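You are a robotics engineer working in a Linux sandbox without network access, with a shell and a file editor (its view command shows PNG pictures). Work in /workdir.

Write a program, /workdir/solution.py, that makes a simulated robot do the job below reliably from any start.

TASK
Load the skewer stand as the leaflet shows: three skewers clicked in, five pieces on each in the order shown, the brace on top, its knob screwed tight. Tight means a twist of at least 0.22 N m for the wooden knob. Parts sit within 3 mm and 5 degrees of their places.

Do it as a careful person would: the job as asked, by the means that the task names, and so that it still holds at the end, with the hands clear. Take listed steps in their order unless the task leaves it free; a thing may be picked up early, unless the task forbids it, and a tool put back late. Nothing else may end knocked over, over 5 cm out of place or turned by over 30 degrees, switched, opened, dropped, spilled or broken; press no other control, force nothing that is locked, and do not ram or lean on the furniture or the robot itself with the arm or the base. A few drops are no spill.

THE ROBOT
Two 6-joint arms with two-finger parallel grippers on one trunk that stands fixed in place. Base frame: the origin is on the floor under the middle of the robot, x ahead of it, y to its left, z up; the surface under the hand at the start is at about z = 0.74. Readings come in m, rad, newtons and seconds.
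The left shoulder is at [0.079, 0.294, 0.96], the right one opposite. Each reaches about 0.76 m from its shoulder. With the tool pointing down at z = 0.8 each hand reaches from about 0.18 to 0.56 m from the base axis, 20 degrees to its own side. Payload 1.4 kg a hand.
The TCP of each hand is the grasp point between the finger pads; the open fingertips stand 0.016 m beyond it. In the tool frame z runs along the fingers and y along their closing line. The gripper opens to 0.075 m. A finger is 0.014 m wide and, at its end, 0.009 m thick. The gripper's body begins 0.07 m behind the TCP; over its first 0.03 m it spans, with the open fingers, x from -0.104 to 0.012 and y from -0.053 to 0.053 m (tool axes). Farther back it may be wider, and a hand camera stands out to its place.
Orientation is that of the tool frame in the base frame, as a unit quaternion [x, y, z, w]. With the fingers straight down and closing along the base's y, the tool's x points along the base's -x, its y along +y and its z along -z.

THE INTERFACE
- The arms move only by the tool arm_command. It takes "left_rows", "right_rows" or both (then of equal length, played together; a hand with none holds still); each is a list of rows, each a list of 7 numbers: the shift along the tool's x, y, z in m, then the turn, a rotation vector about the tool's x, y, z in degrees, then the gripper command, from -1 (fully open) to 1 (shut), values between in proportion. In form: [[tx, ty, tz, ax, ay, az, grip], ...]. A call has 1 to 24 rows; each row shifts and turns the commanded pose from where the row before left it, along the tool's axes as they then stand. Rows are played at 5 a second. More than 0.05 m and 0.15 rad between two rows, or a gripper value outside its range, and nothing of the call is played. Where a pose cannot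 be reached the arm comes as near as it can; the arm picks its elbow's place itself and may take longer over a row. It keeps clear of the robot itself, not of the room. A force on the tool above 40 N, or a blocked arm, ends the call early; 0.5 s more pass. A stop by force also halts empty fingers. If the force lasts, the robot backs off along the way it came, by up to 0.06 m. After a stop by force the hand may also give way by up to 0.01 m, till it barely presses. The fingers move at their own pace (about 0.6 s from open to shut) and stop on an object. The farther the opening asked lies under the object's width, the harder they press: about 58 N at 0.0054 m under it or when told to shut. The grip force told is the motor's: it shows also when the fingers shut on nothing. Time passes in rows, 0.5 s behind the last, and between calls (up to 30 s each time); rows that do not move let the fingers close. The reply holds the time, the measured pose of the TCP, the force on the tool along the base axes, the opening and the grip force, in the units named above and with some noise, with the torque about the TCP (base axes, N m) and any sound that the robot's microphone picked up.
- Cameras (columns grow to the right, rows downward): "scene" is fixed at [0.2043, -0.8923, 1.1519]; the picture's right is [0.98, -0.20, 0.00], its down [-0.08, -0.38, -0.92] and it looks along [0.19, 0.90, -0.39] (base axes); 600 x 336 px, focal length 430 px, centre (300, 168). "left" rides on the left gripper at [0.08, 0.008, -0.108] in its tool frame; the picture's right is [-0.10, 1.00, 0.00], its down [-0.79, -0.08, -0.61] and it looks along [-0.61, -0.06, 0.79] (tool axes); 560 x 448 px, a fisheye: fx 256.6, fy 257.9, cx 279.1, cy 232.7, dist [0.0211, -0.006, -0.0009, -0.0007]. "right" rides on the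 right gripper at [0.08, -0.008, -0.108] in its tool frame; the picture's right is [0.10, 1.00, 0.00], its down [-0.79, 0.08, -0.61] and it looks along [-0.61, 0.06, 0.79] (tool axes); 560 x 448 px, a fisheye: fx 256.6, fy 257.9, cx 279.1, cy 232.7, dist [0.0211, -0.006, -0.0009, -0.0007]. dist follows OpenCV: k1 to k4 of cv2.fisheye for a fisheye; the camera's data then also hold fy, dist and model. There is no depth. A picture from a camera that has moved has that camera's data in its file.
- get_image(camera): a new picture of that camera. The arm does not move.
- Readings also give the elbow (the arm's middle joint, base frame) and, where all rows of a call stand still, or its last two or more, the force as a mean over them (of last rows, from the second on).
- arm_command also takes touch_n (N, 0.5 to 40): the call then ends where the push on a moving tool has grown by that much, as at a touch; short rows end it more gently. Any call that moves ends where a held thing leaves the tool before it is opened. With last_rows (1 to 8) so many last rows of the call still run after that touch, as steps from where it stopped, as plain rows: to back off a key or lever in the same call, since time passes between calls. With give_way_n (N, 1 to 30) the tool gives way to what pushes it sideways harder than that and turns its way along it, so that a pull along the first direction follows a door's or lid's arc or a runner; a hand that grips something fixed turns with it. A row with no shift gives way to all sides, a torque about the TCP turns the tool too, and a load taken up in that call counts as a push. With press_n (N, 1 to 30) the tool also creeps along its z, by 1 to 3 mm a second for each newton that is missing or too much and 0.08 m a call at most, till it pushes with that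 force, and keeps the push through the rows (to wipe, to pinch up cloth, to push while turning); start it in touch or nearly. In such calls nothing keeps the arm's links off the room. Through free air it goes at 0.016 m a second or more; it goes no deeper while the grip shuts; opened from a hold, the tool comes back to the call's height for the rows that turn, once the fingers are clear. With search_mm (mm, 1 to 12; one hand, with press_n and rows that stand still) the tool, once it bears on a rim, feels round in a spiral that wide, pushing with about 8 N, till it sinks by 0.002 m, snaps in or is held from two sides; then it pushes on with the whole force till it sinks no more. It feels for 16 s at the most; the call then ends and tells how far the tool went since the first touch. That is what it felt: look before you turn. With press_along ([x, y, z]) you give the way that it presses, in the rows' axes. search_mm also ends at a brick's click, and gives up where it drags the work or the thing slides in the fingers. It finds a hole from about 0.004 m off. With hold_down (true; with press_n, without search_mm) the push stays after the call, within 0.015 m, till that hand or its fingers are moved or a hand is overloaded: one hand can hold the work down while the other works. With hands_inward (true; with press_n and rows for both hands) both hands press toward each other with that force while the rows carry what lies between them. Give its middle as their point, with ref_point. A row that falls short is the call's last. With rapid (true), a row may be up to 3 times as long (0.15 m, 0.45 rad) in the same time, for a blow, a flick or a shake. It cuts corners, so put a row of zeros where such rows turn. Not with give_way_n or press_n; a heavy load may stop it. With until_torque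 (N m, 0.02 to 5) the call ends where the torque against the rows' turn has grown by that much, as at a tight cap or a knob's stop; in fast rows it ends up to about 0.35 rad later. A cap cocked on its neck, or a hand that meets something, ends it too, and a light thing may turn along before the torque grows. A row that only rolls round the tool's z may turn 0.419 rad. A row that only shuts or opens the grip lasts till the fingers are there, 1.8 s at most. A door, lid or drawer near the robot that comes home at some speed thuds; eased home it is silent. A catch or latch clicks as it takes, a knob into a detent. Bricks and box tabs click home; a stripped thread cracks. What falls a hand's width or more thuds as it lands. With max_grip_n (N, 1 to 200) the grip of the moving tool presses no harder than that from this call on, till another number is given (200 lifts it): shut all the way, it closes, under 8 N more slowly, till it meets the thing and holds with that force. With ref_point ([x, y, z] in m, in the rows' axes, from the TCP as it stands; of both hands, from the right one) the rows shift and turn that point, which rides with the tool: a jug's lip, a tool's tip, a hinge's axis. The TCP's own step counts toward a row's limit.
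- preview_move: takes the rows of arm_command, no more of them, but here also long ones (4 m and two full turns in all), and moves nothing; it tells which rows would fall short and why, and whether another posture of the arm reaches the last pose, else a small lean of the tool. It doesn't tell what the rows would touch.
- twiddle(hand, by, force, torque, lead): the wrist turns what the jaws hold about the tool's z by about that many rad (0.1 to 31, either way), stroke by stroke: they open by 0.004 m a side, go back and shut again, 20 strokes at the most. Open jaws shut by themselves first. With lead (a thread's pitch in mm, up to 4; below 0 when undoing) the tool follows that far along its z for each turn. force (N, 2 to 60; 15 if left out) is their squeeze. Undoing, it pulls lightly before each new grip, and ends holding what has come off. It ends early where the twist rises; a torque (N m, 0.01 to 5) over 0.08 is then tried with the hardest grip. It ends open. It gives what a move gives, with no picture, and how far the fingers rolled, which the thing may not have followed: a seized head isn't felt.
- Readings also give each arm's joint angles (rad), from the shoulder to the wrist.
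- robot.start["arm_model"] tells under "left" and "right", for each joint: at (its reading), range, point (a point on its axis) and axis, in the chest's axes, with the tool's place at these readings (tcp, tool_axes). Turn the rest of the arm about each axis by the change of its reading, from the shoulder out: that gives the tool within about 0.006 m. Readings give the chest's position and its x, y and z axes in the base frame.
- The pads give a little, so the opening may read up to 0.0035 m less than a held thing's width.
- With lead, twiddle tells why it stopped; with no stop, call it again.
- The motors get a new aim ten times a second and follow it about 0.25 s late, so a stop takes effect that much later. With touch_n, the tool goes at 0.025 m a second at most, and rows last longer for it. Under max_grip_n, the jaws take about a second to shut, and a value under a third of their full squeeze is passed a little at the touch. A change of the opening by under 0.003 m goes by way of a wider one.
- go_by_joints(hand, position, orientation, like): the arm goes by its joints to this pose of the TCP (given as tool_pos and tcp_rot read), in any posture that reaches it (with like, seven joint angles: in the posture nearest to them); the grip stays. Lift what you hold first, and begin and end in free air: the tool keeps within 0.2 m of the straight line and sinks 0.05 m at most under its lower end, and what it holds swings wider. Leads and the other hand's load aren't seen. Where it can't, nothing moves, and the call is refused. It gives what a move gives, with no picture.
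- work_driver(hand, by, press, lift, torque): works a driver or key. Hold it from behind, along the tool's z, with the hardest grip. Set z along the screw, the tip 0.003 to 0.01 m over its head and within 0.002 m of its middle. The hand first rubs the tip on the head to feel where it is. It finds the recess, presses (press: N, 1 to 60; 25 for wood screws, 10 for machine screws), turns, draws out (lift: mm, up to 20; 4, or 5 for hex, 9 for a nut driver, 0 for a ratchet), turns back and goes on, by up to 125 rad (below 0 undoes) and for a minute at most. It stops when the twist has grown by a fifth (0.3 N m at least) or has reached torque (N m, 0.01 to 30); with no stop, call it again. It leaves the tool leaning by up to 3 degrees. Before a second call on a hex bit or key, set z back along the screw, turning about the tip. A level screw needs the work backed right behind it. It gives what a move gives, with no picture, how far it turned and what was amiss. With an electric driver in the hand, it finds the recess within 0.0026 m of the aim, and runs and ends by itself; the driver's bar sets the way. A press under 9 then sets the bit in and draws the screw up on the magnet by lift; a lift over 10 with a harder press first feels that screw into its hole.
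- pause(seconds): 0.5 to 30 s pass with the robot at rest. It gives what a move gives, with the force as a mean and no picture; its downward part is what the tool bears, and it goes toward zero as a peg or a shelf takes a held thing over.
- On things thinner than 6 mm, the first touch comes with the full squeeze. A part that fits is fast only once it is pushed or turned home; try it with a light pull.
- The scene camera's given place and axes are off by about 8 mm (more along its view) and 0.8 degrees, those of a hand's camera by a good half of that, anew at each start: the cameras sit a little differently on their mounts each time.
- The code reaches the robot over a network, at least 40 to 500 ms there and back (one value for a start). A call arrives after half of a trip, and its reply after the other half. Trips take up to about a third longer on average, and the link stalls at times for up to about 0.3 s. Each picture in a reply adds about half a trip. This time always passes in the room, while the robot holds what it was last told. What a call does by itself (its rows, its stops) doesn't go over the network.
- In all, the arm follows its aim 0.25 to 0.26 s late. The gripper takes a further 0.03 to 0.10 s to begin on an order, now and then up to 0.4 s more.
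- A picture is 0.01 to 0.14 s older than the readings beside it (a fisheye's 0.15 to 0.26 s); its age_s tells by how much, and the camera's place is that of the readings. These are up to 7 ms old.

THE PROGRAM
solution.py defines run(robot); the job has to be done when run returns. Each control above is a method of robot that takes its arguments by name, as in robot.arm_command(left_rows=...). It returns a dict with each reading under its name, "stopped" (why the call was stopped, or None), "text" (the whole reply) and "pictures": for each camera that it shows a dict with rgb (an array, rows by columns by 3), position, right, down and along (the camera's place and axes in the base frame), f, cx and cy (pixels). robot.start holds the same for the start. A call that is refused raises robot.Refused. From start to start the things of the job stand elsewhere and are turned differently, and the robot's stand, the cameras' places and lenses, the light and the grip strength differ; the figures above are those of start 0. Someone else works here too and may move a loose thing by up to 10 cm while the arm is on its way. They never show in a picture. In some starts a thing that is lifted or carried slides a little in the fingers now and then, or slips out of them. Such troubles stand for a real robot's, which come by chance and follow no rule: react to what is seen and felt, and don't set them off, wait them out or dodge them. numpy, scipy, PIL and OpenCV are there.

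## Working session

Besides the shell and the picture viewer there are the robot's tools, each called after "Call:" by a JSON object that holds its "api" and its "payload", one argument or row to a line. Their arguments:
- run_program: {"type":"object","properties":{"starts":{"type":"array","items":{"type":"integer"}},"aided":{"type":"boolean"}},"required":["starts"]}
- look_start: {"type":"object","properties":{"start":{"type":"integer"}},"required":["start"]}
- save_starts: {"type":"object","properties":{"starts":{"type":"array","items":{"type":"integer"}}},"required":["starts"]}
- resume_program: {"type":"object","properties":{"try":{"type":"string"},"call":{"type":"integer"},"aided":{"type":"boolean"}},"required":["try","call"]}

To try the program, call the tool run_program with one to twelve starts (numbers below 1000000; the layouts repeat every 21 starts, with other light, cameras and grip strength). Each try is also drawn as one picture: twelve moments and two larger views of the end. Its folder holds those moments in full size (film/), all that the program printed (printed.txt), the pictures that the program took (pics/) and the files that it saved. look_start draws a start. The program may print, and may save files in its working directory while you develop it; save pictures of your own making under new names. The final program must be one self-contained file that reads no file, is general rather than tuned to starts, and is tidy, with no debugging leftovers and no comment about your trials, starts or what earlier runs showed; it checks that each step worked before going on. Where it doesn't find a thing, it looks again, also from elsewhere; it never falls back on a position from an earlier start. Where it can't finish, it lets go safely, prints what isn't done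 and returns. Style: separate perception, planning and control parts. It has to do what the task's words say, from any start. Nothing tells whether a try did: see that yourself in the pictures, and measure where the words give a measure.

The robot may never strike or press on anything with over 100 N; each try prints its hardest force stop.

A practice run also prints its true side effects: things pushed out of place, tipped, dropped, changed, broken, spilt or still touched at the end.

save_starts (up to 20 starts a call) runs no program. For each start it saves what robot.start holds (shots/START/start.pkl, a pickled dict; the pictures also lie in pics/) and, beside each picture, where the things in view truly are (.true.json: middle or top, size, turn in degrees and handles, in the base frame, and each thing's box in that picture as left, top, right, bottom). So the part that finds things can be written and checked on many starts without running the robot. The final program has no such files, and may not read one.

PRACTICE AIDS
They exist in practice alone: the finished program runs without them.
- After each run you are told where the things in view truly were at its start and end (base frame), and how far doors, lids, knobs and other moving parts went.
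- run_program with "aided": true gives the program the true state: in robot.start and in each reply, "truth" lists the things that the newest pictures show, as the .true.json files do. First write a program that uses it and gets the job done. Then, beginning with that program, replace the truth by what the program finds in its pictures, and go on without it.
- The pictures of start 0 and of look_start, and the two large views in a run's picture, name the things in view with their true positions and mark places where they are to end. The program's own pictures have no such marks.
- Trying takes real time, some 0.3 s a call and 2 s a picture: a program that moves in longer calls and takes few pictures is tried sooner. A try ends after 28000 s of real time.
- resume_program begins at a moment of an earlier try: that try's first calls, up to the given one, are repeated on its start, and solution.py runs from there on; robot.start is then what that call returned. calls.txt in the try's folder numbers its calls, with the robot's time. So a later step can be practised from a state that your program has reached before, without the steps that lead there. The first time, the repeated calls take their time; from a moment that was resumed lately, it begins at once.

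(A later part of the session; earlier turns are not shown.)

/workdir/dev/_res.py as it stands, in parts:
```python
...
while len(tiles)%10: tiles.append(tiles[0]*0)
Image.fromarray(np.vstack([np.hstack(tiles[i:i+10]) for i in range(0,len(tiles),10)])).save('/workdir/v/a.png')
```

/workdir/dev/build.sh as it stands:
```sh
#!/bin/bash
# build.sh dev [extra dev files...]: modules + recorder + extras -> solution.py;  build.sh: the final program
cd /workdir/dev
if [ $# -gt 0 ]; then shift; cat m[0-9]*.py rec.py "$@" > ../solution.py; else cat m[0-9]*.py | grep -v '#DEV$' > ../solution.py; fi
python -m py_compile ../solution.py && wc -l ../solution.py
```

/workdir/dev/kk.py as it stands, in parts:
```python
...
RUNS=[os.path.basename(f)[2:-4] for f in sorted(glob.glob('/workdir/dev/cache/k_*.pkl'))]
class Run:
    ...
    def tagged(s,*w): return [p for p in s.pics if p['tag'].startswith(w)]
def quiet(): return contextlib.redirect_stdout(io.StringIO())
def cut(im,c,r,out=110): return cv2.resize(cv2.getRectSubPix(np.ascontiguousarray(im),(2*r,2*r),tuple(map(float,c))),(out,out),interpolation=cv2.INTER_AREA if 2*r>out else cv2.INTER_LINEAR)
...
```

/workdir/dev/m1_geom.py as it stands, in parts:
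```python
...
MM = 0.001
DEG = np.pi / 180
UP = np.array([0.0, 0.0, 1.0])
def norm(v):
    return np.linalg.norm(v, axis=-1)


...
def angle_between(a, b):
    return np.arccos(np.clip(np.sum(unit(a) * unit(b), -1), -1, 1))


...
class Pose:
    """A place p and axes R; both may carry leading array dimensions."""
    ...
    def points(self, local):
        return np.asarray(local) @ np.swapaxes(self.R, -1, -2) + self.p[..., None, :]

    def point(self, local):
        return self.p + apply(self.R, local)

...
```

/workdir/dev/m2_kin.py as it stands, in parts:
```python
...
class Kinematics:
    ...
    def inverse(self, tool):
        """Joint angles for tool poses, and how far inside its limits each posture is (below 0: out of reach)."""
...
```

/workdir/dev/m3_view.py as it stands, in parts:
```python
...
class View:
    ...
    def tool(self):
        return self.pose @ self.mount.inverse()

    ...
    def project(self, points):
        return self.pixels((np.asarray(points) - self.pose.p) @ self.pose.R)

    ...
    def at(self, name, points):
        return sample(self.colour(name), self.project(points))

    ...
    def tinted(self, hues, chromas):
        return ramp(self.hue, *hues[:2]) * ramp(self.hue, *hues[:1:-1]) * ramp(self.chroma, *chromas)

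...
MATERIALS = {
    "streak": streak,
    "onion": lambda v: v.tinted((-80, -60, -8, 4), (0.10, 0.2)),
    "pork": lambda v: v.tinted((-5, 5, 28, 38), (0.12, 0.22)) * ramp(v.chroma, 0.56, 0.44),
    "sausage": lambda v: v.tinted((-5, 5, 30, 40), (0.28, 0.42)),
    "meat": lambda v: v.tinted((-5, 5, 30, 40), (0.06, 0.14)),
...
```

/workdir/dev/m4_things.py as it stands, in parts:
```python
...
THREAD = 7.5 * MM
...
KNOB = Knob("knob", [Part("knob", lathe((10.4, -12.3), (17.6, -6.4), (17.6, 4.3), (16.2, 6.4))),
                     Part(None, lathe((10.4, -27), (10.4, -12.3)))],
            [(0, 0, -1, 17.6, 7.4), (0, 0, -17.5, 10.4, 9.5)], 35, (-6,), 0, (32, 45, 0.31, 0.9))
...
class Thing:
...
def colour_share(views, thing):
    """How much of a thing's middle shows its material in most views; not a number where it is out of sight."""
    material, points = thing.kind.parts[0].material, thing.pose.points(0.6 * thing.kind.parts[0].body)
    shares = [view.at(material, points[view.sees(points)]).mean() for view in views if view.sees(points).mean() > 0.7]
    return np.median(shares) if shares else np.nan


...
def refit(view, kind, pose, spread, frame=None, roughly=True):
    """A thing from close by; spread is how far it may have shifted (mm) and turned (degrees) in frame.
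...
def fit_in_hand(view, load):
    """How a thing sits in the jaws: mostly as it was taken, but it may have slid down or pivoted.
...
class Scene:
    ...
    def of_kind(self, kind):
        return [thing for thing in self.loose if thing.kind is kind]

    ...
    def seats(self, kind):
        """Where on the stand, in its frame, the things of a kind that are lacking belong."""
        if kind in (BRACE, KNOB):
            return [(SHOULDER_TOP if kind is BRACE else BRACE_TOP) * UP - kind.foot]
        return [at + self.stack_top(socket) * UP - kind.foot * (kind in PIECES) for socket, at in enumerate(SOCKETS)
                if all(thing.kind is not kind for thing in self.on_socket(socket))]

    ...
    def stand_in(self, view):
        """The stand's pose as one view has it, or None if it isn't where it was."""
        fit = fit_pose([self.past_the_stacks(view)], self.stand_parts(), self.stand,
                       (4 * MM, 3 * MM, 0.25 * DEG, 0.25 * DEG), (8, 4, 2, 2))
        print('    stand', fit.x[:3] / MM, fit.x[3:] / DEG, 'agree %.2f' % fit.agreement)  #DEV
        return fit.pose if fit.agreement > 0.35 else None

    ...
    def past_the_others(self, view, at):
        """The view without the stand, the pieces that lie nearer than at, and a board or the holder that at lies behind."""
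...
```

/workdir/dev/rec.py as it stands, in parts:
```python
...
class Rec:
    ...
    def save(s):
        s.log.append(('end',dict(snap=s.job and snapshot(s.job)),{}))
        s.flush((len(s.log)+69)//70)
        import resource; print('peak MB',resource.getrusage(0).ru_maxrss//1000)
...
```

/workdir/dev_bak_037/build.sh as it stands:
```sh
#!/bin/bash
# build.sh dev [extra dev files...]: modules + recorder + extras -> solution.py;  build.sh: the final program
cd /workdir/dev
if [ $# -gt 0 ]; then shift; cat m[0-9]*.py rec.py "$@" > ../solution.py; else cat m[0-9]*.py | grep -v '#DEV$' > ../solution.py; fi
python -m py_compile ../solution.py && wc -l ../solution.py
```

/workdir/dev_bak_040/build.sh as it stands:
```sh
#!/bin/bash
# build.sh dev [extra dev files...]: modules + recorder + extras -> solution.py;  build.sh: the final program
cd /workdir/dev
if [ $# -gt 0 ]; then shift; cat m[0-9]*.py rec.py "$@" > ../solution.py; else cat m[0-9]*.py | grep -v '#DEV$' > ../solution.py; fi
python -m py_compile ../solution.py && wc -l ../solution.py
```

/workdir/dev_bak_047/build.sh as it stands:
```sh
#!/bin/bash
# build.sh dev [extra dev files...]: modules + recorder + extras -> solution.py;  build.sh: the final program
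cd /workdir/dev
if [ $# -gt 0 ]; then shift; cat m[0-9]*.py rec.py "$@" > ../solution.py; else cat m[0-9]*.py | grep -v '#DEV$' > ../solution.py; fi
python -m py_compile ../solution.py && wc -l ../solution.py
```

```bash
cd /workdir/dev; grep -n "^[A-Z_]* = {" m3_view.py; grep -n "def colour" -A12 m3_view.py | head -40; cat > t111.py <<'E'
from kk import *
import sys
D=[v for k,v in globals().items() if isinstance(v,dict) and v.get('knob') is dark_wood][0]
old=lambda v: v.tinted((22, 28, 42, 47), (0.3, 0.4))
for name in RUNS[int(sys.argv[1])::2]:
    R=Run(name)
    for p in R.tagged('over knob','set down knob','at knob','done knob','search'):
        res=[]
        for m in (old,dark_wood):
            D['knob']=m
            sc,h,v=R.at(p)
            with quiet():
                if p['tag'].startswith(('over','set')):
                    f=fit_in_hand(v,h.load); res.append((f.agreement,v.tool.inverse()@f.pose))
                elif p['tag'].startswith('at'):
                    t=min(sc.of_kind(KNOB),key=lambda t:norm(t.pose.p-h.tool.p)); vv=sc.past_the_others(v,t.pose.p)
                    f=max((refit(vv,KNOB,t.pose,(2.5,2.5,2.5,1.5,1.5,3),roughly=r) for r in (0,1)),key=lambda f:f.merit); res.append((f.agreement,f.pose))
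                elif p['tag'].startswith('done'):
                    t=sc.fitted[-1]; st=sc.stand_in(v) or sc.stand; res.append((colour_share([v],Thing(KNOB,st@t.pose)),t.pose))
                elif sc.next_kind is KNOB:
                    P=Pose(sc.seats(KNOB)[0]+THREAD*UP); res.append((colour_share([v],Thing(KNOB,sc.stand@P)),P))
        if res:
            (a,P),(b,Q)=res
            print(name,p['call'],p['tag'].split()[0],'%.2f %.2f'%(a,b),'%.1f %.1f'%(norm(P.point(KNOB.foot)-Q.point(KNOB.foot))/MM,angle_between(P.axis,Q.axis)/DEG),flush=True)
E
(timeout 400 python3 t111.py 0 > _o0.txt 2>&1 & timeout 400 python3 t111.py 1 > _o1.txt 2>&1; wait); wc -l _o0.txt _o1.txt; tail -3 _o0.txt _o1.txt
python3 - <<'E'
import numpy as np,collections
rows=collections.defaultdict(list)
for f in ('_o0.txt','_o1.txt'):
    for l in open('/workdir/dev/'+f):
        w=l.split()
        if len(w)==7: rows[w[2]].append((w[0],w[1],*map(float,w[3:])))
for k,r in rows.items():
    a=np.array([x[2:] for x in r]); print(k,len(r)); print(np.nanpercentile(a,[0,10,50,90,100],axis=0).round(2))
    for x in r:
        if (k in('over','set','at') and (x[4]>1.5 or x[5]>2.5 or x[3]<0.45)) or (k=='done' and x[3]<0.6) or (k=='search' and x[3]>0.3): print('   ',x)
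E
```

```text
151:MATERIALS = {
103:    def colour(self, name):
104-        """How much each pixel looks like the named material, from 0 to 1."""
105-        if name not in self.classes:
106-            self.classes[name] = MATERIALS[name](self).astype(np.float32)
107-        return self.classes[name]
108-
109-    def tinted(self, hues, chromas):
110-        return ramp(self.hue, *hues[:2]) * ramp(self.hue, *hues[:1:-1]) * ramp(self.chroma, *chromas)
111-
112-    def skin(self, pixels):
113-        """The hue and the chroma of the patch that the pixels span, apart from where it is dazzling or glossy."""
114-        hull = cv2.fillConvexPoly(np.zeros_like(self.free), cv2.convexHull(pixels.astype(np.int32)), 1)
115-        inside = hull * self.free > 0
  516 _o0.txt
  325 _o1.txt
  841 total
at 80
[[0.   0.   0.   0.  ]
 [0.61 0.66 0.   0.  ]
 [0.78 0.78 0.   0.  ]
 [0.87 0.87 0.11 0.3 ]
 [0.98 0.98 5.8  5.2 ]]
    ('040_start308', '501', 0.33, 0.36, 5.8, 5.2)
    ('041_start423', '424', 0.0, 0.0, 0.0, 0.0)
    ('048_start518', '598', 0.0, 0.0, 0.0, 0.0)
over 140
[[ 0.39  0.58  0.    0.  ]
 [ 0.65  0.71  0.    0.  ]
 [ 0.84  0.83  0.1   0.1 ]
 [ 0.9   0.91  1.4   0.7 ]
 [ 0.98  0.98  6.5  10.5 ]]
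    ('047_start501', '478', 0.6, 0.75, 3.6, 0.5)
    ('048_start504', '521', 0.98, 0.9, 2.1, 3.7)
    ('048_start521', '641', 0.72, 0.69, 2.4, 1.1)
    ('048_start521', '646', 0.75, 0.76, 1.8, 0.7)
    ('048_start521', '650', 0.72, 0.72, 1.7, 0.4)
    ('039_start210', '474', 0.89, 0.98, 2.1, 3.3)
    ('047_start504', '590', 0.87, 0.92, 2.5, 3.5)
    ('047_start508', '489', 0.69, 0.78, 1.6, 0.6)
    ('048_start500', '484', 0.4, 0.65, 6.5, 10.5)
    ('048_start500', '487', 0.63, 0.68, 2.1, 3.0)
    ('048_start500', '604', 0.79, 0.79, 1.6, 1.0)
done 56
[[0.   0.01 0.   0.  ]
 [0.68 0.98 0.   0.  ]
 [0.77 1.   0.   0.  ]
 [0.88 1.   0.   0.  ]
 [0.95 1.   0.   0.  ]]
    ('037_start229', '470', 0.0, 0.01, 0.0, 0.0)
search 549
[[0.   0.   0.   0.  ]
 [0.   0.   0.   0.  ]
 [0.   0.   0.   0.  ]
 [0.76 0.98 0.   0.  ]
 [0.95 1.   0.   0.  ]]
    ('041_start424', '480', 0.76, 0.98, 0.0, 0.0)
    ('041_start424', '486', 0.88, 1.0, 0.0, 0.0)
    ('041_start424', '488', 0.76, 0.98, 0.0, 0.0)
    ('041_start424', '491', 0.88, 1.0, 0.0, 0.0)
    ('041_start424', '493', 0.82, 1.0, 0.0, 0.0)
    ('041_start424', '495', 0.74, 1.0, 0.0, 0.0)
    ('041_start424', '497', 0.86, 1.0, 0.0, 0.0)
    ('041_start424', '501', 0.88, 1.0, 0.0, 0.0)
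    ('041_start424', '503', 0.82, 0.99, 0.0, 0.0)
    ('041_start424', '505', 0.75, 0.97, 0.0, 0.0)
    ('041_start424', '507', 0.32, 0.73, 0.0, 0.0)
    ('041_start424', '509', 0.63, 0.97, 0.0, 0.0)
    ('041_start424', '511', 0.82, 1.0, 0.0, 0.0)
    ('041_start424', '513', 0.85, 0.99, 0.0, 0.0)
    ('041_start424', '516', 0.88, 1.0, 0.0, 0.0)
    ('041_start424', '518', 0.82, 0.95, 0.0, 0.0)
    ('041_start424', '520', 0.86, 0.98, 0.0, 0.0)
    ('041_start424', '522', 0.88, 1.0, 0.0, 0.0)
    ('041_start424', '524', 0.94, 1.0, 0.0, 0.0)
    ('041_start424', '526', 0.85, 0.99, 0.0, 0.0)
    ('041_start424', '529', 0.84, 0.99, 0.0, 0.0)
    ('041_start424', '531', 0.83, 1.0, 0.0, 0.0)
    ('041_start424', '533', 0.46, 0.6, 0.0, 0.0)
    ('041_start424', '537', 0.91, 1.0, 0.0, 0.0)
    ('041_start424', '539', 0.8, 1.0, 0.0, 0.0)
    ('041_start424', '542', 0.85, 0.99, 0.0, 0.0)
    ('041_start424', '544', 0.9, 1.0, 0.0, 0.0)
    ('041_start424', '546', 0.89, 0.98, 0.0, 0.0)
    ('041_start424', '550', 0.87, 0.99, 0.0, 0.0)
    ('041_start424', '555', 0.82, 1.0, 0.0, 0.0)
    ('041_start424', '561', 0.91, 1.0, 0.0, 0.0)
    ('041_start424', '563', 0.66, 0.98, 0.0, 0.0)
    ('041_start424', '566', 0.95, 1.0, 0.0, 0.0)
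    ('041_start424', '568', 0.87, 1.0, 0.0, 0.0)
    ('041_start424', '570', 0.8, 1.0, 0.0, 0.0)
    ('041_start424', '572', 0.83, 1.0, 0.0, 0.0)
    ('041_start424', '576', 0.88, 1.0, 0.0, 0.0)
    ('041_start424', '578', 0.82, 1.0, 0.0, 0.0)
    ('041_start424', '580', 0.77, 0.98, 0.0, 0.0)
    ('041_start424', '582', 0.3, 0.62, 0.0, 0.0)
    ('041_start424', '584', 0.8, 0.98, 0.0, 0.0)
    ('041_start424', '586', 0.82, 0.99, 0.0, 0.0)
    ('041_start424', '588', 0.74, 0.99, 0.0, 0.0)
    ('041_start424', '591', 0.91, 1.0, 0.0, 0.0)
    ('041_start424', '593', 0.83, 0.95, 0.0, 0.0)
    ('041_start424', '595', 0.87, 0.99, 0.0, 0.0)
    ('041_start424', '597', 0.87, 1.0, 0.0, 0.0)
    ('041_start424', '599', 0.85, 1.0, 0.0, 0.0)
    ('041_start424', '601', 0.88, 0.99, 0.0, 0.0)
set 16
[[ 0.    0.44  0.    0.  ]
 [ 0.08  0.52  0.    0.  ]
 [ 0.62  0.71  0.15  0.4 ]
 [ 0.83  0.84  1.25  5.95]
 [ 0.98  0.98  6.5  14.2 ]]
    ('047_start509', '518', 0.05, 0.44, 6.5, 14.2)
    ('049_start560', '434', 0.36, 0.5, 0.9, 2.8)
    ('040_start308', '507', 0.48, 0.6, 1.6, 9.1)tail: option used in invalid context -- 3
```

```bash
cd /workdir/dev; cat > _a.py <<'E'
from kk import *
old=lambda v: v.tinted((22, 28, 42, 47), (0.3, 0.4))
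tiles=[]
for name,c in [('048_start500',484),('047_start509',518),('047_start501',478),('048_start504',521),('048_start521',641),('040_start308',507),('047_start504',590),('039_start210',474)]:
    R=Run(name); p=[p for p in R.pics if p['call']==c][0]; row=[]
    for m,col in ((old,(255,0,255)),(dark_wood,(0,255,255))):
        MATERIALS['knob']=m; sc,h,v=R.at(p)
        with quiet(): f=fit_in_hand(v,h.load)
        im=cv2.resize(v.image.astype(np.uint8),None,fx=3,fy=3,interpolation=cv2.INTER_CUBIC)
        for part in KNOB.parts:
            uv=(v.project(f.pose.points(part.body))+.5)*3
            cv2.polylines(im,[cv2.convexHull(uv.astype(np.int32))],True,col,1)
        if m is old: c0=(v.project(f.pose.p[None])[0]+.5)*3
        row.append(cut(im,c0,170,250))
    tiles.append(np.vstack(row))
Image.fromarray(np.vstack([np.hstack(tiles[:4]),np.hstack(tiles[4:])])).save('/workdir/v/a.png')
E
python3 _a.py; python3 lint.py 128
```

```text
unused top time
unused top _os
unused top resumed
twice Arm
twice Job
twice run
twice main
unused local resumed now
unused local resumed n
unused local resumed k
unused local main out
unused arg close_up view
unused arg close_up pose
unused arg marks views
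unused arg marks pose
undefined top at
undefined top z
undefined top f
undefined top kind
undefined top k
972 148     print('      ways', ['%.2f %.0f' % (max(o for o in options if o[2] == w)[0], max(o for o in options if o[2] == w)[1] / MM) for w in ways])  #DEV
1454 180                 print('    new', thing.kind.name, thing.pose.p / MM, 'tilt %.0f score %.2f %.0f' % (angle_between(thing.pose.axis, UP) / DEG, score, (attested - score) * 10))  #DEV
1501 145         print('    examine', (thing.pose.p - was.p) / MM, 'tilt %.0f agree %.2f' % (angle_between(fit.pose.axis, UP) / DEG, fit.agreement))  #DEV
2047 171                 if not line.startswith(('left_', 'right_', 'chest', 'left j', 'right j', 'clock', 'stops so far', 'taken')): print('    >', self.robot.n, line[:110])  #DEV
2214 194         print('    lowered %.1f of %.1f' % ((mouth[2] - self.foot[2]) / MM, depth / MM), 'off', (self.foot - mouth)[:2] / MM, 'F', self.read('contact_force'), 'gap %.1f' % (self.gap / MM))  #DEV
2222 149             print('      twist %.2f' % (self.read("moment")[2] - resting), self.read("moment"), 'az %.1f' % (bearing(self.tool.R[:, 1]) / DEG))  #DEV
2320 331             print('[%d %.0fs]' % (self.robot.n, self.hands['left'].readings['clock']), transfer.thing.kind.name, transfer.side, transfer.thing.pose.p / MM, 'to', transfer.end.p / MM, 'cost %.2f' % tra
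2403 147         print('    in hand', (view.tool.inverse().point(fit.pose.p) - hand.load.taken.p) / MM, fit.x[3:] / DEG, 'agree %.2f' % fit.agreement)  #DEV
2497 286         print('[%d] carry stand' % self.robot.n, hand.side, self.scene.stand.p / MM, 'to', transfer.end.p / MM, 'turn %.0f' % (turn_vector(transfer.end.R @ self.scene.stand.R.T)[2] / DEG), 'cost %.2f'
2506 136         print('    gap %.1f' % (hand.gap / MM), 'err', (hand.tool.p - (stand @ transfer.hold).p) / MM, hand.read('contact_force'))  #DEV
2512 129                 print('    carried', (hand.tool.p - stop.p) / MM, hand.read('contact_force'), 'gap %.1f' % (hand.gap / MM))  #DEV
2570 143             print('    miss', miss[:2] / MM, 'height %.1f lean %.1f' % ((hand.foot - mouth)[2] / MM, angle_between(pose.axis, UP) / DEG))  #DEV
2616 143         print('    dipped %.1f' % ((mouth[2] - hand.foot[2]) / MM), 'off', (hand.foot - mouth)[:2] / MM, 'F', hand.read('contact_force'))  #DEV
2641 143         print('    thread: below mouth %.1f then %.1f' % ((mouth[2] - before) / MM, (mouth[2] - after) / MM), hand.read('contact_force'))  #DEV
2669 146         print('[%d] tighten' % self.robot.n, hand.side, 'angle %.2f tilt %.0f' % (angle, angle_between(first.axis, -UP) / DEG), centre / MM)  #DEV
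2678 129             print('    stroke', (hand.tool.p - TABLE * UP) / MM, 'F', hand.read('contact_force'), 'M', hand.read('moment'))  #DEV
2728 192                 hands={s: _enc({**{k: v for k, v in h.__dict__.items() if k not in ('robot', 'readings', 'kin')}, 'error': h.kin.error, 'q': h.q, 'gap': h.gap}) for s, h in job.hands.items()})
2730 194     job.scene = Scene.__new__(Scene); job.scene.__dict__ = {'tried': [], **_dec(snap['scene'])}; job.scene.__dict__.setdefault('table', on_table([job.scene.boards['wood'].p[0] + 0.125, -0.035]))
2735 138         s._r=robot; s.start=robot.start; s.Refused=robot.Refused; s.log=[('start',{},robot.start)]; s.tag=''; s.saved=0; s.n=0; s.job=None
2745 138             pickle.dump(s.log[70*j:70*j+70],open('log_%02d.pkl'%j,'wb')); s.log[70*j:70*j+70]=[None]*len(s.log[70*j:70*j+70]); s.saved=j+1
2784 130         parks=[PARKS[other],Pose([0.25,sgn*0.48,1.02],leaning(sgn*35*DEG,0.0)),Pose([0.22,sgn*0.50,1.03],leaning(sgn*55*DEG,0.0))]
```

View /workdir/v/a.png

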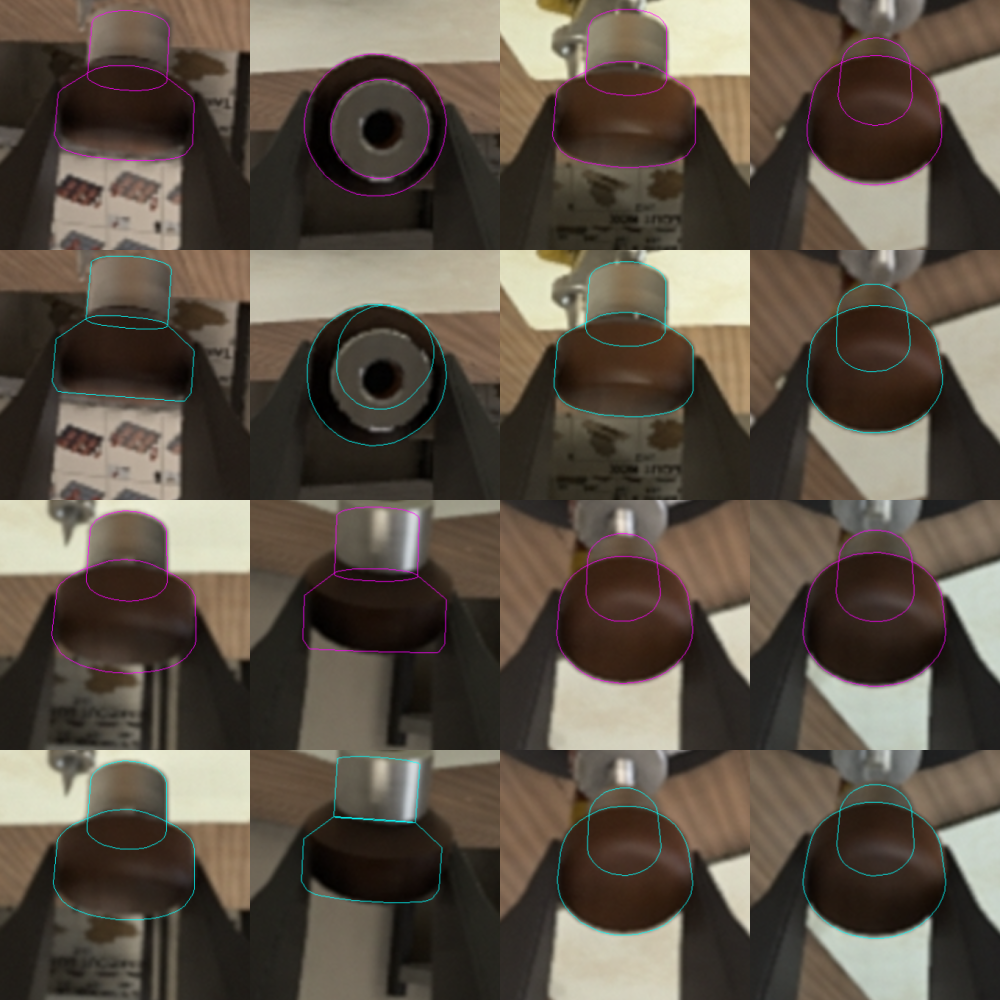

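```bash
cd /workdir/dev; ./build.sh; python3 lint.py 128; cp ../solution.py ../final_056.py; mkdir -p ../dev_bak_056; cp m[0-9]_*.py ../dev_bak_056/; grep -n "DEV\|pickle\|open(" ../solution.py | head
```

```text
2660 ../solution.py
unused arg close_up view
unused arg close_up pose
unused arg marks views
unused arg marks pose
undefined top at
undefined top z
undefined top f
undefined top kind
undefined top side
undefined top sign
403:    "pickle": lambda v: v.tinted((78, 86, 115, 130), (0.22, 0.42)),
736:          Piece("pickle", "pickle", 29.0, 19, 14.5, 1.4, (86, 115, 0.45, 1.5)),
```

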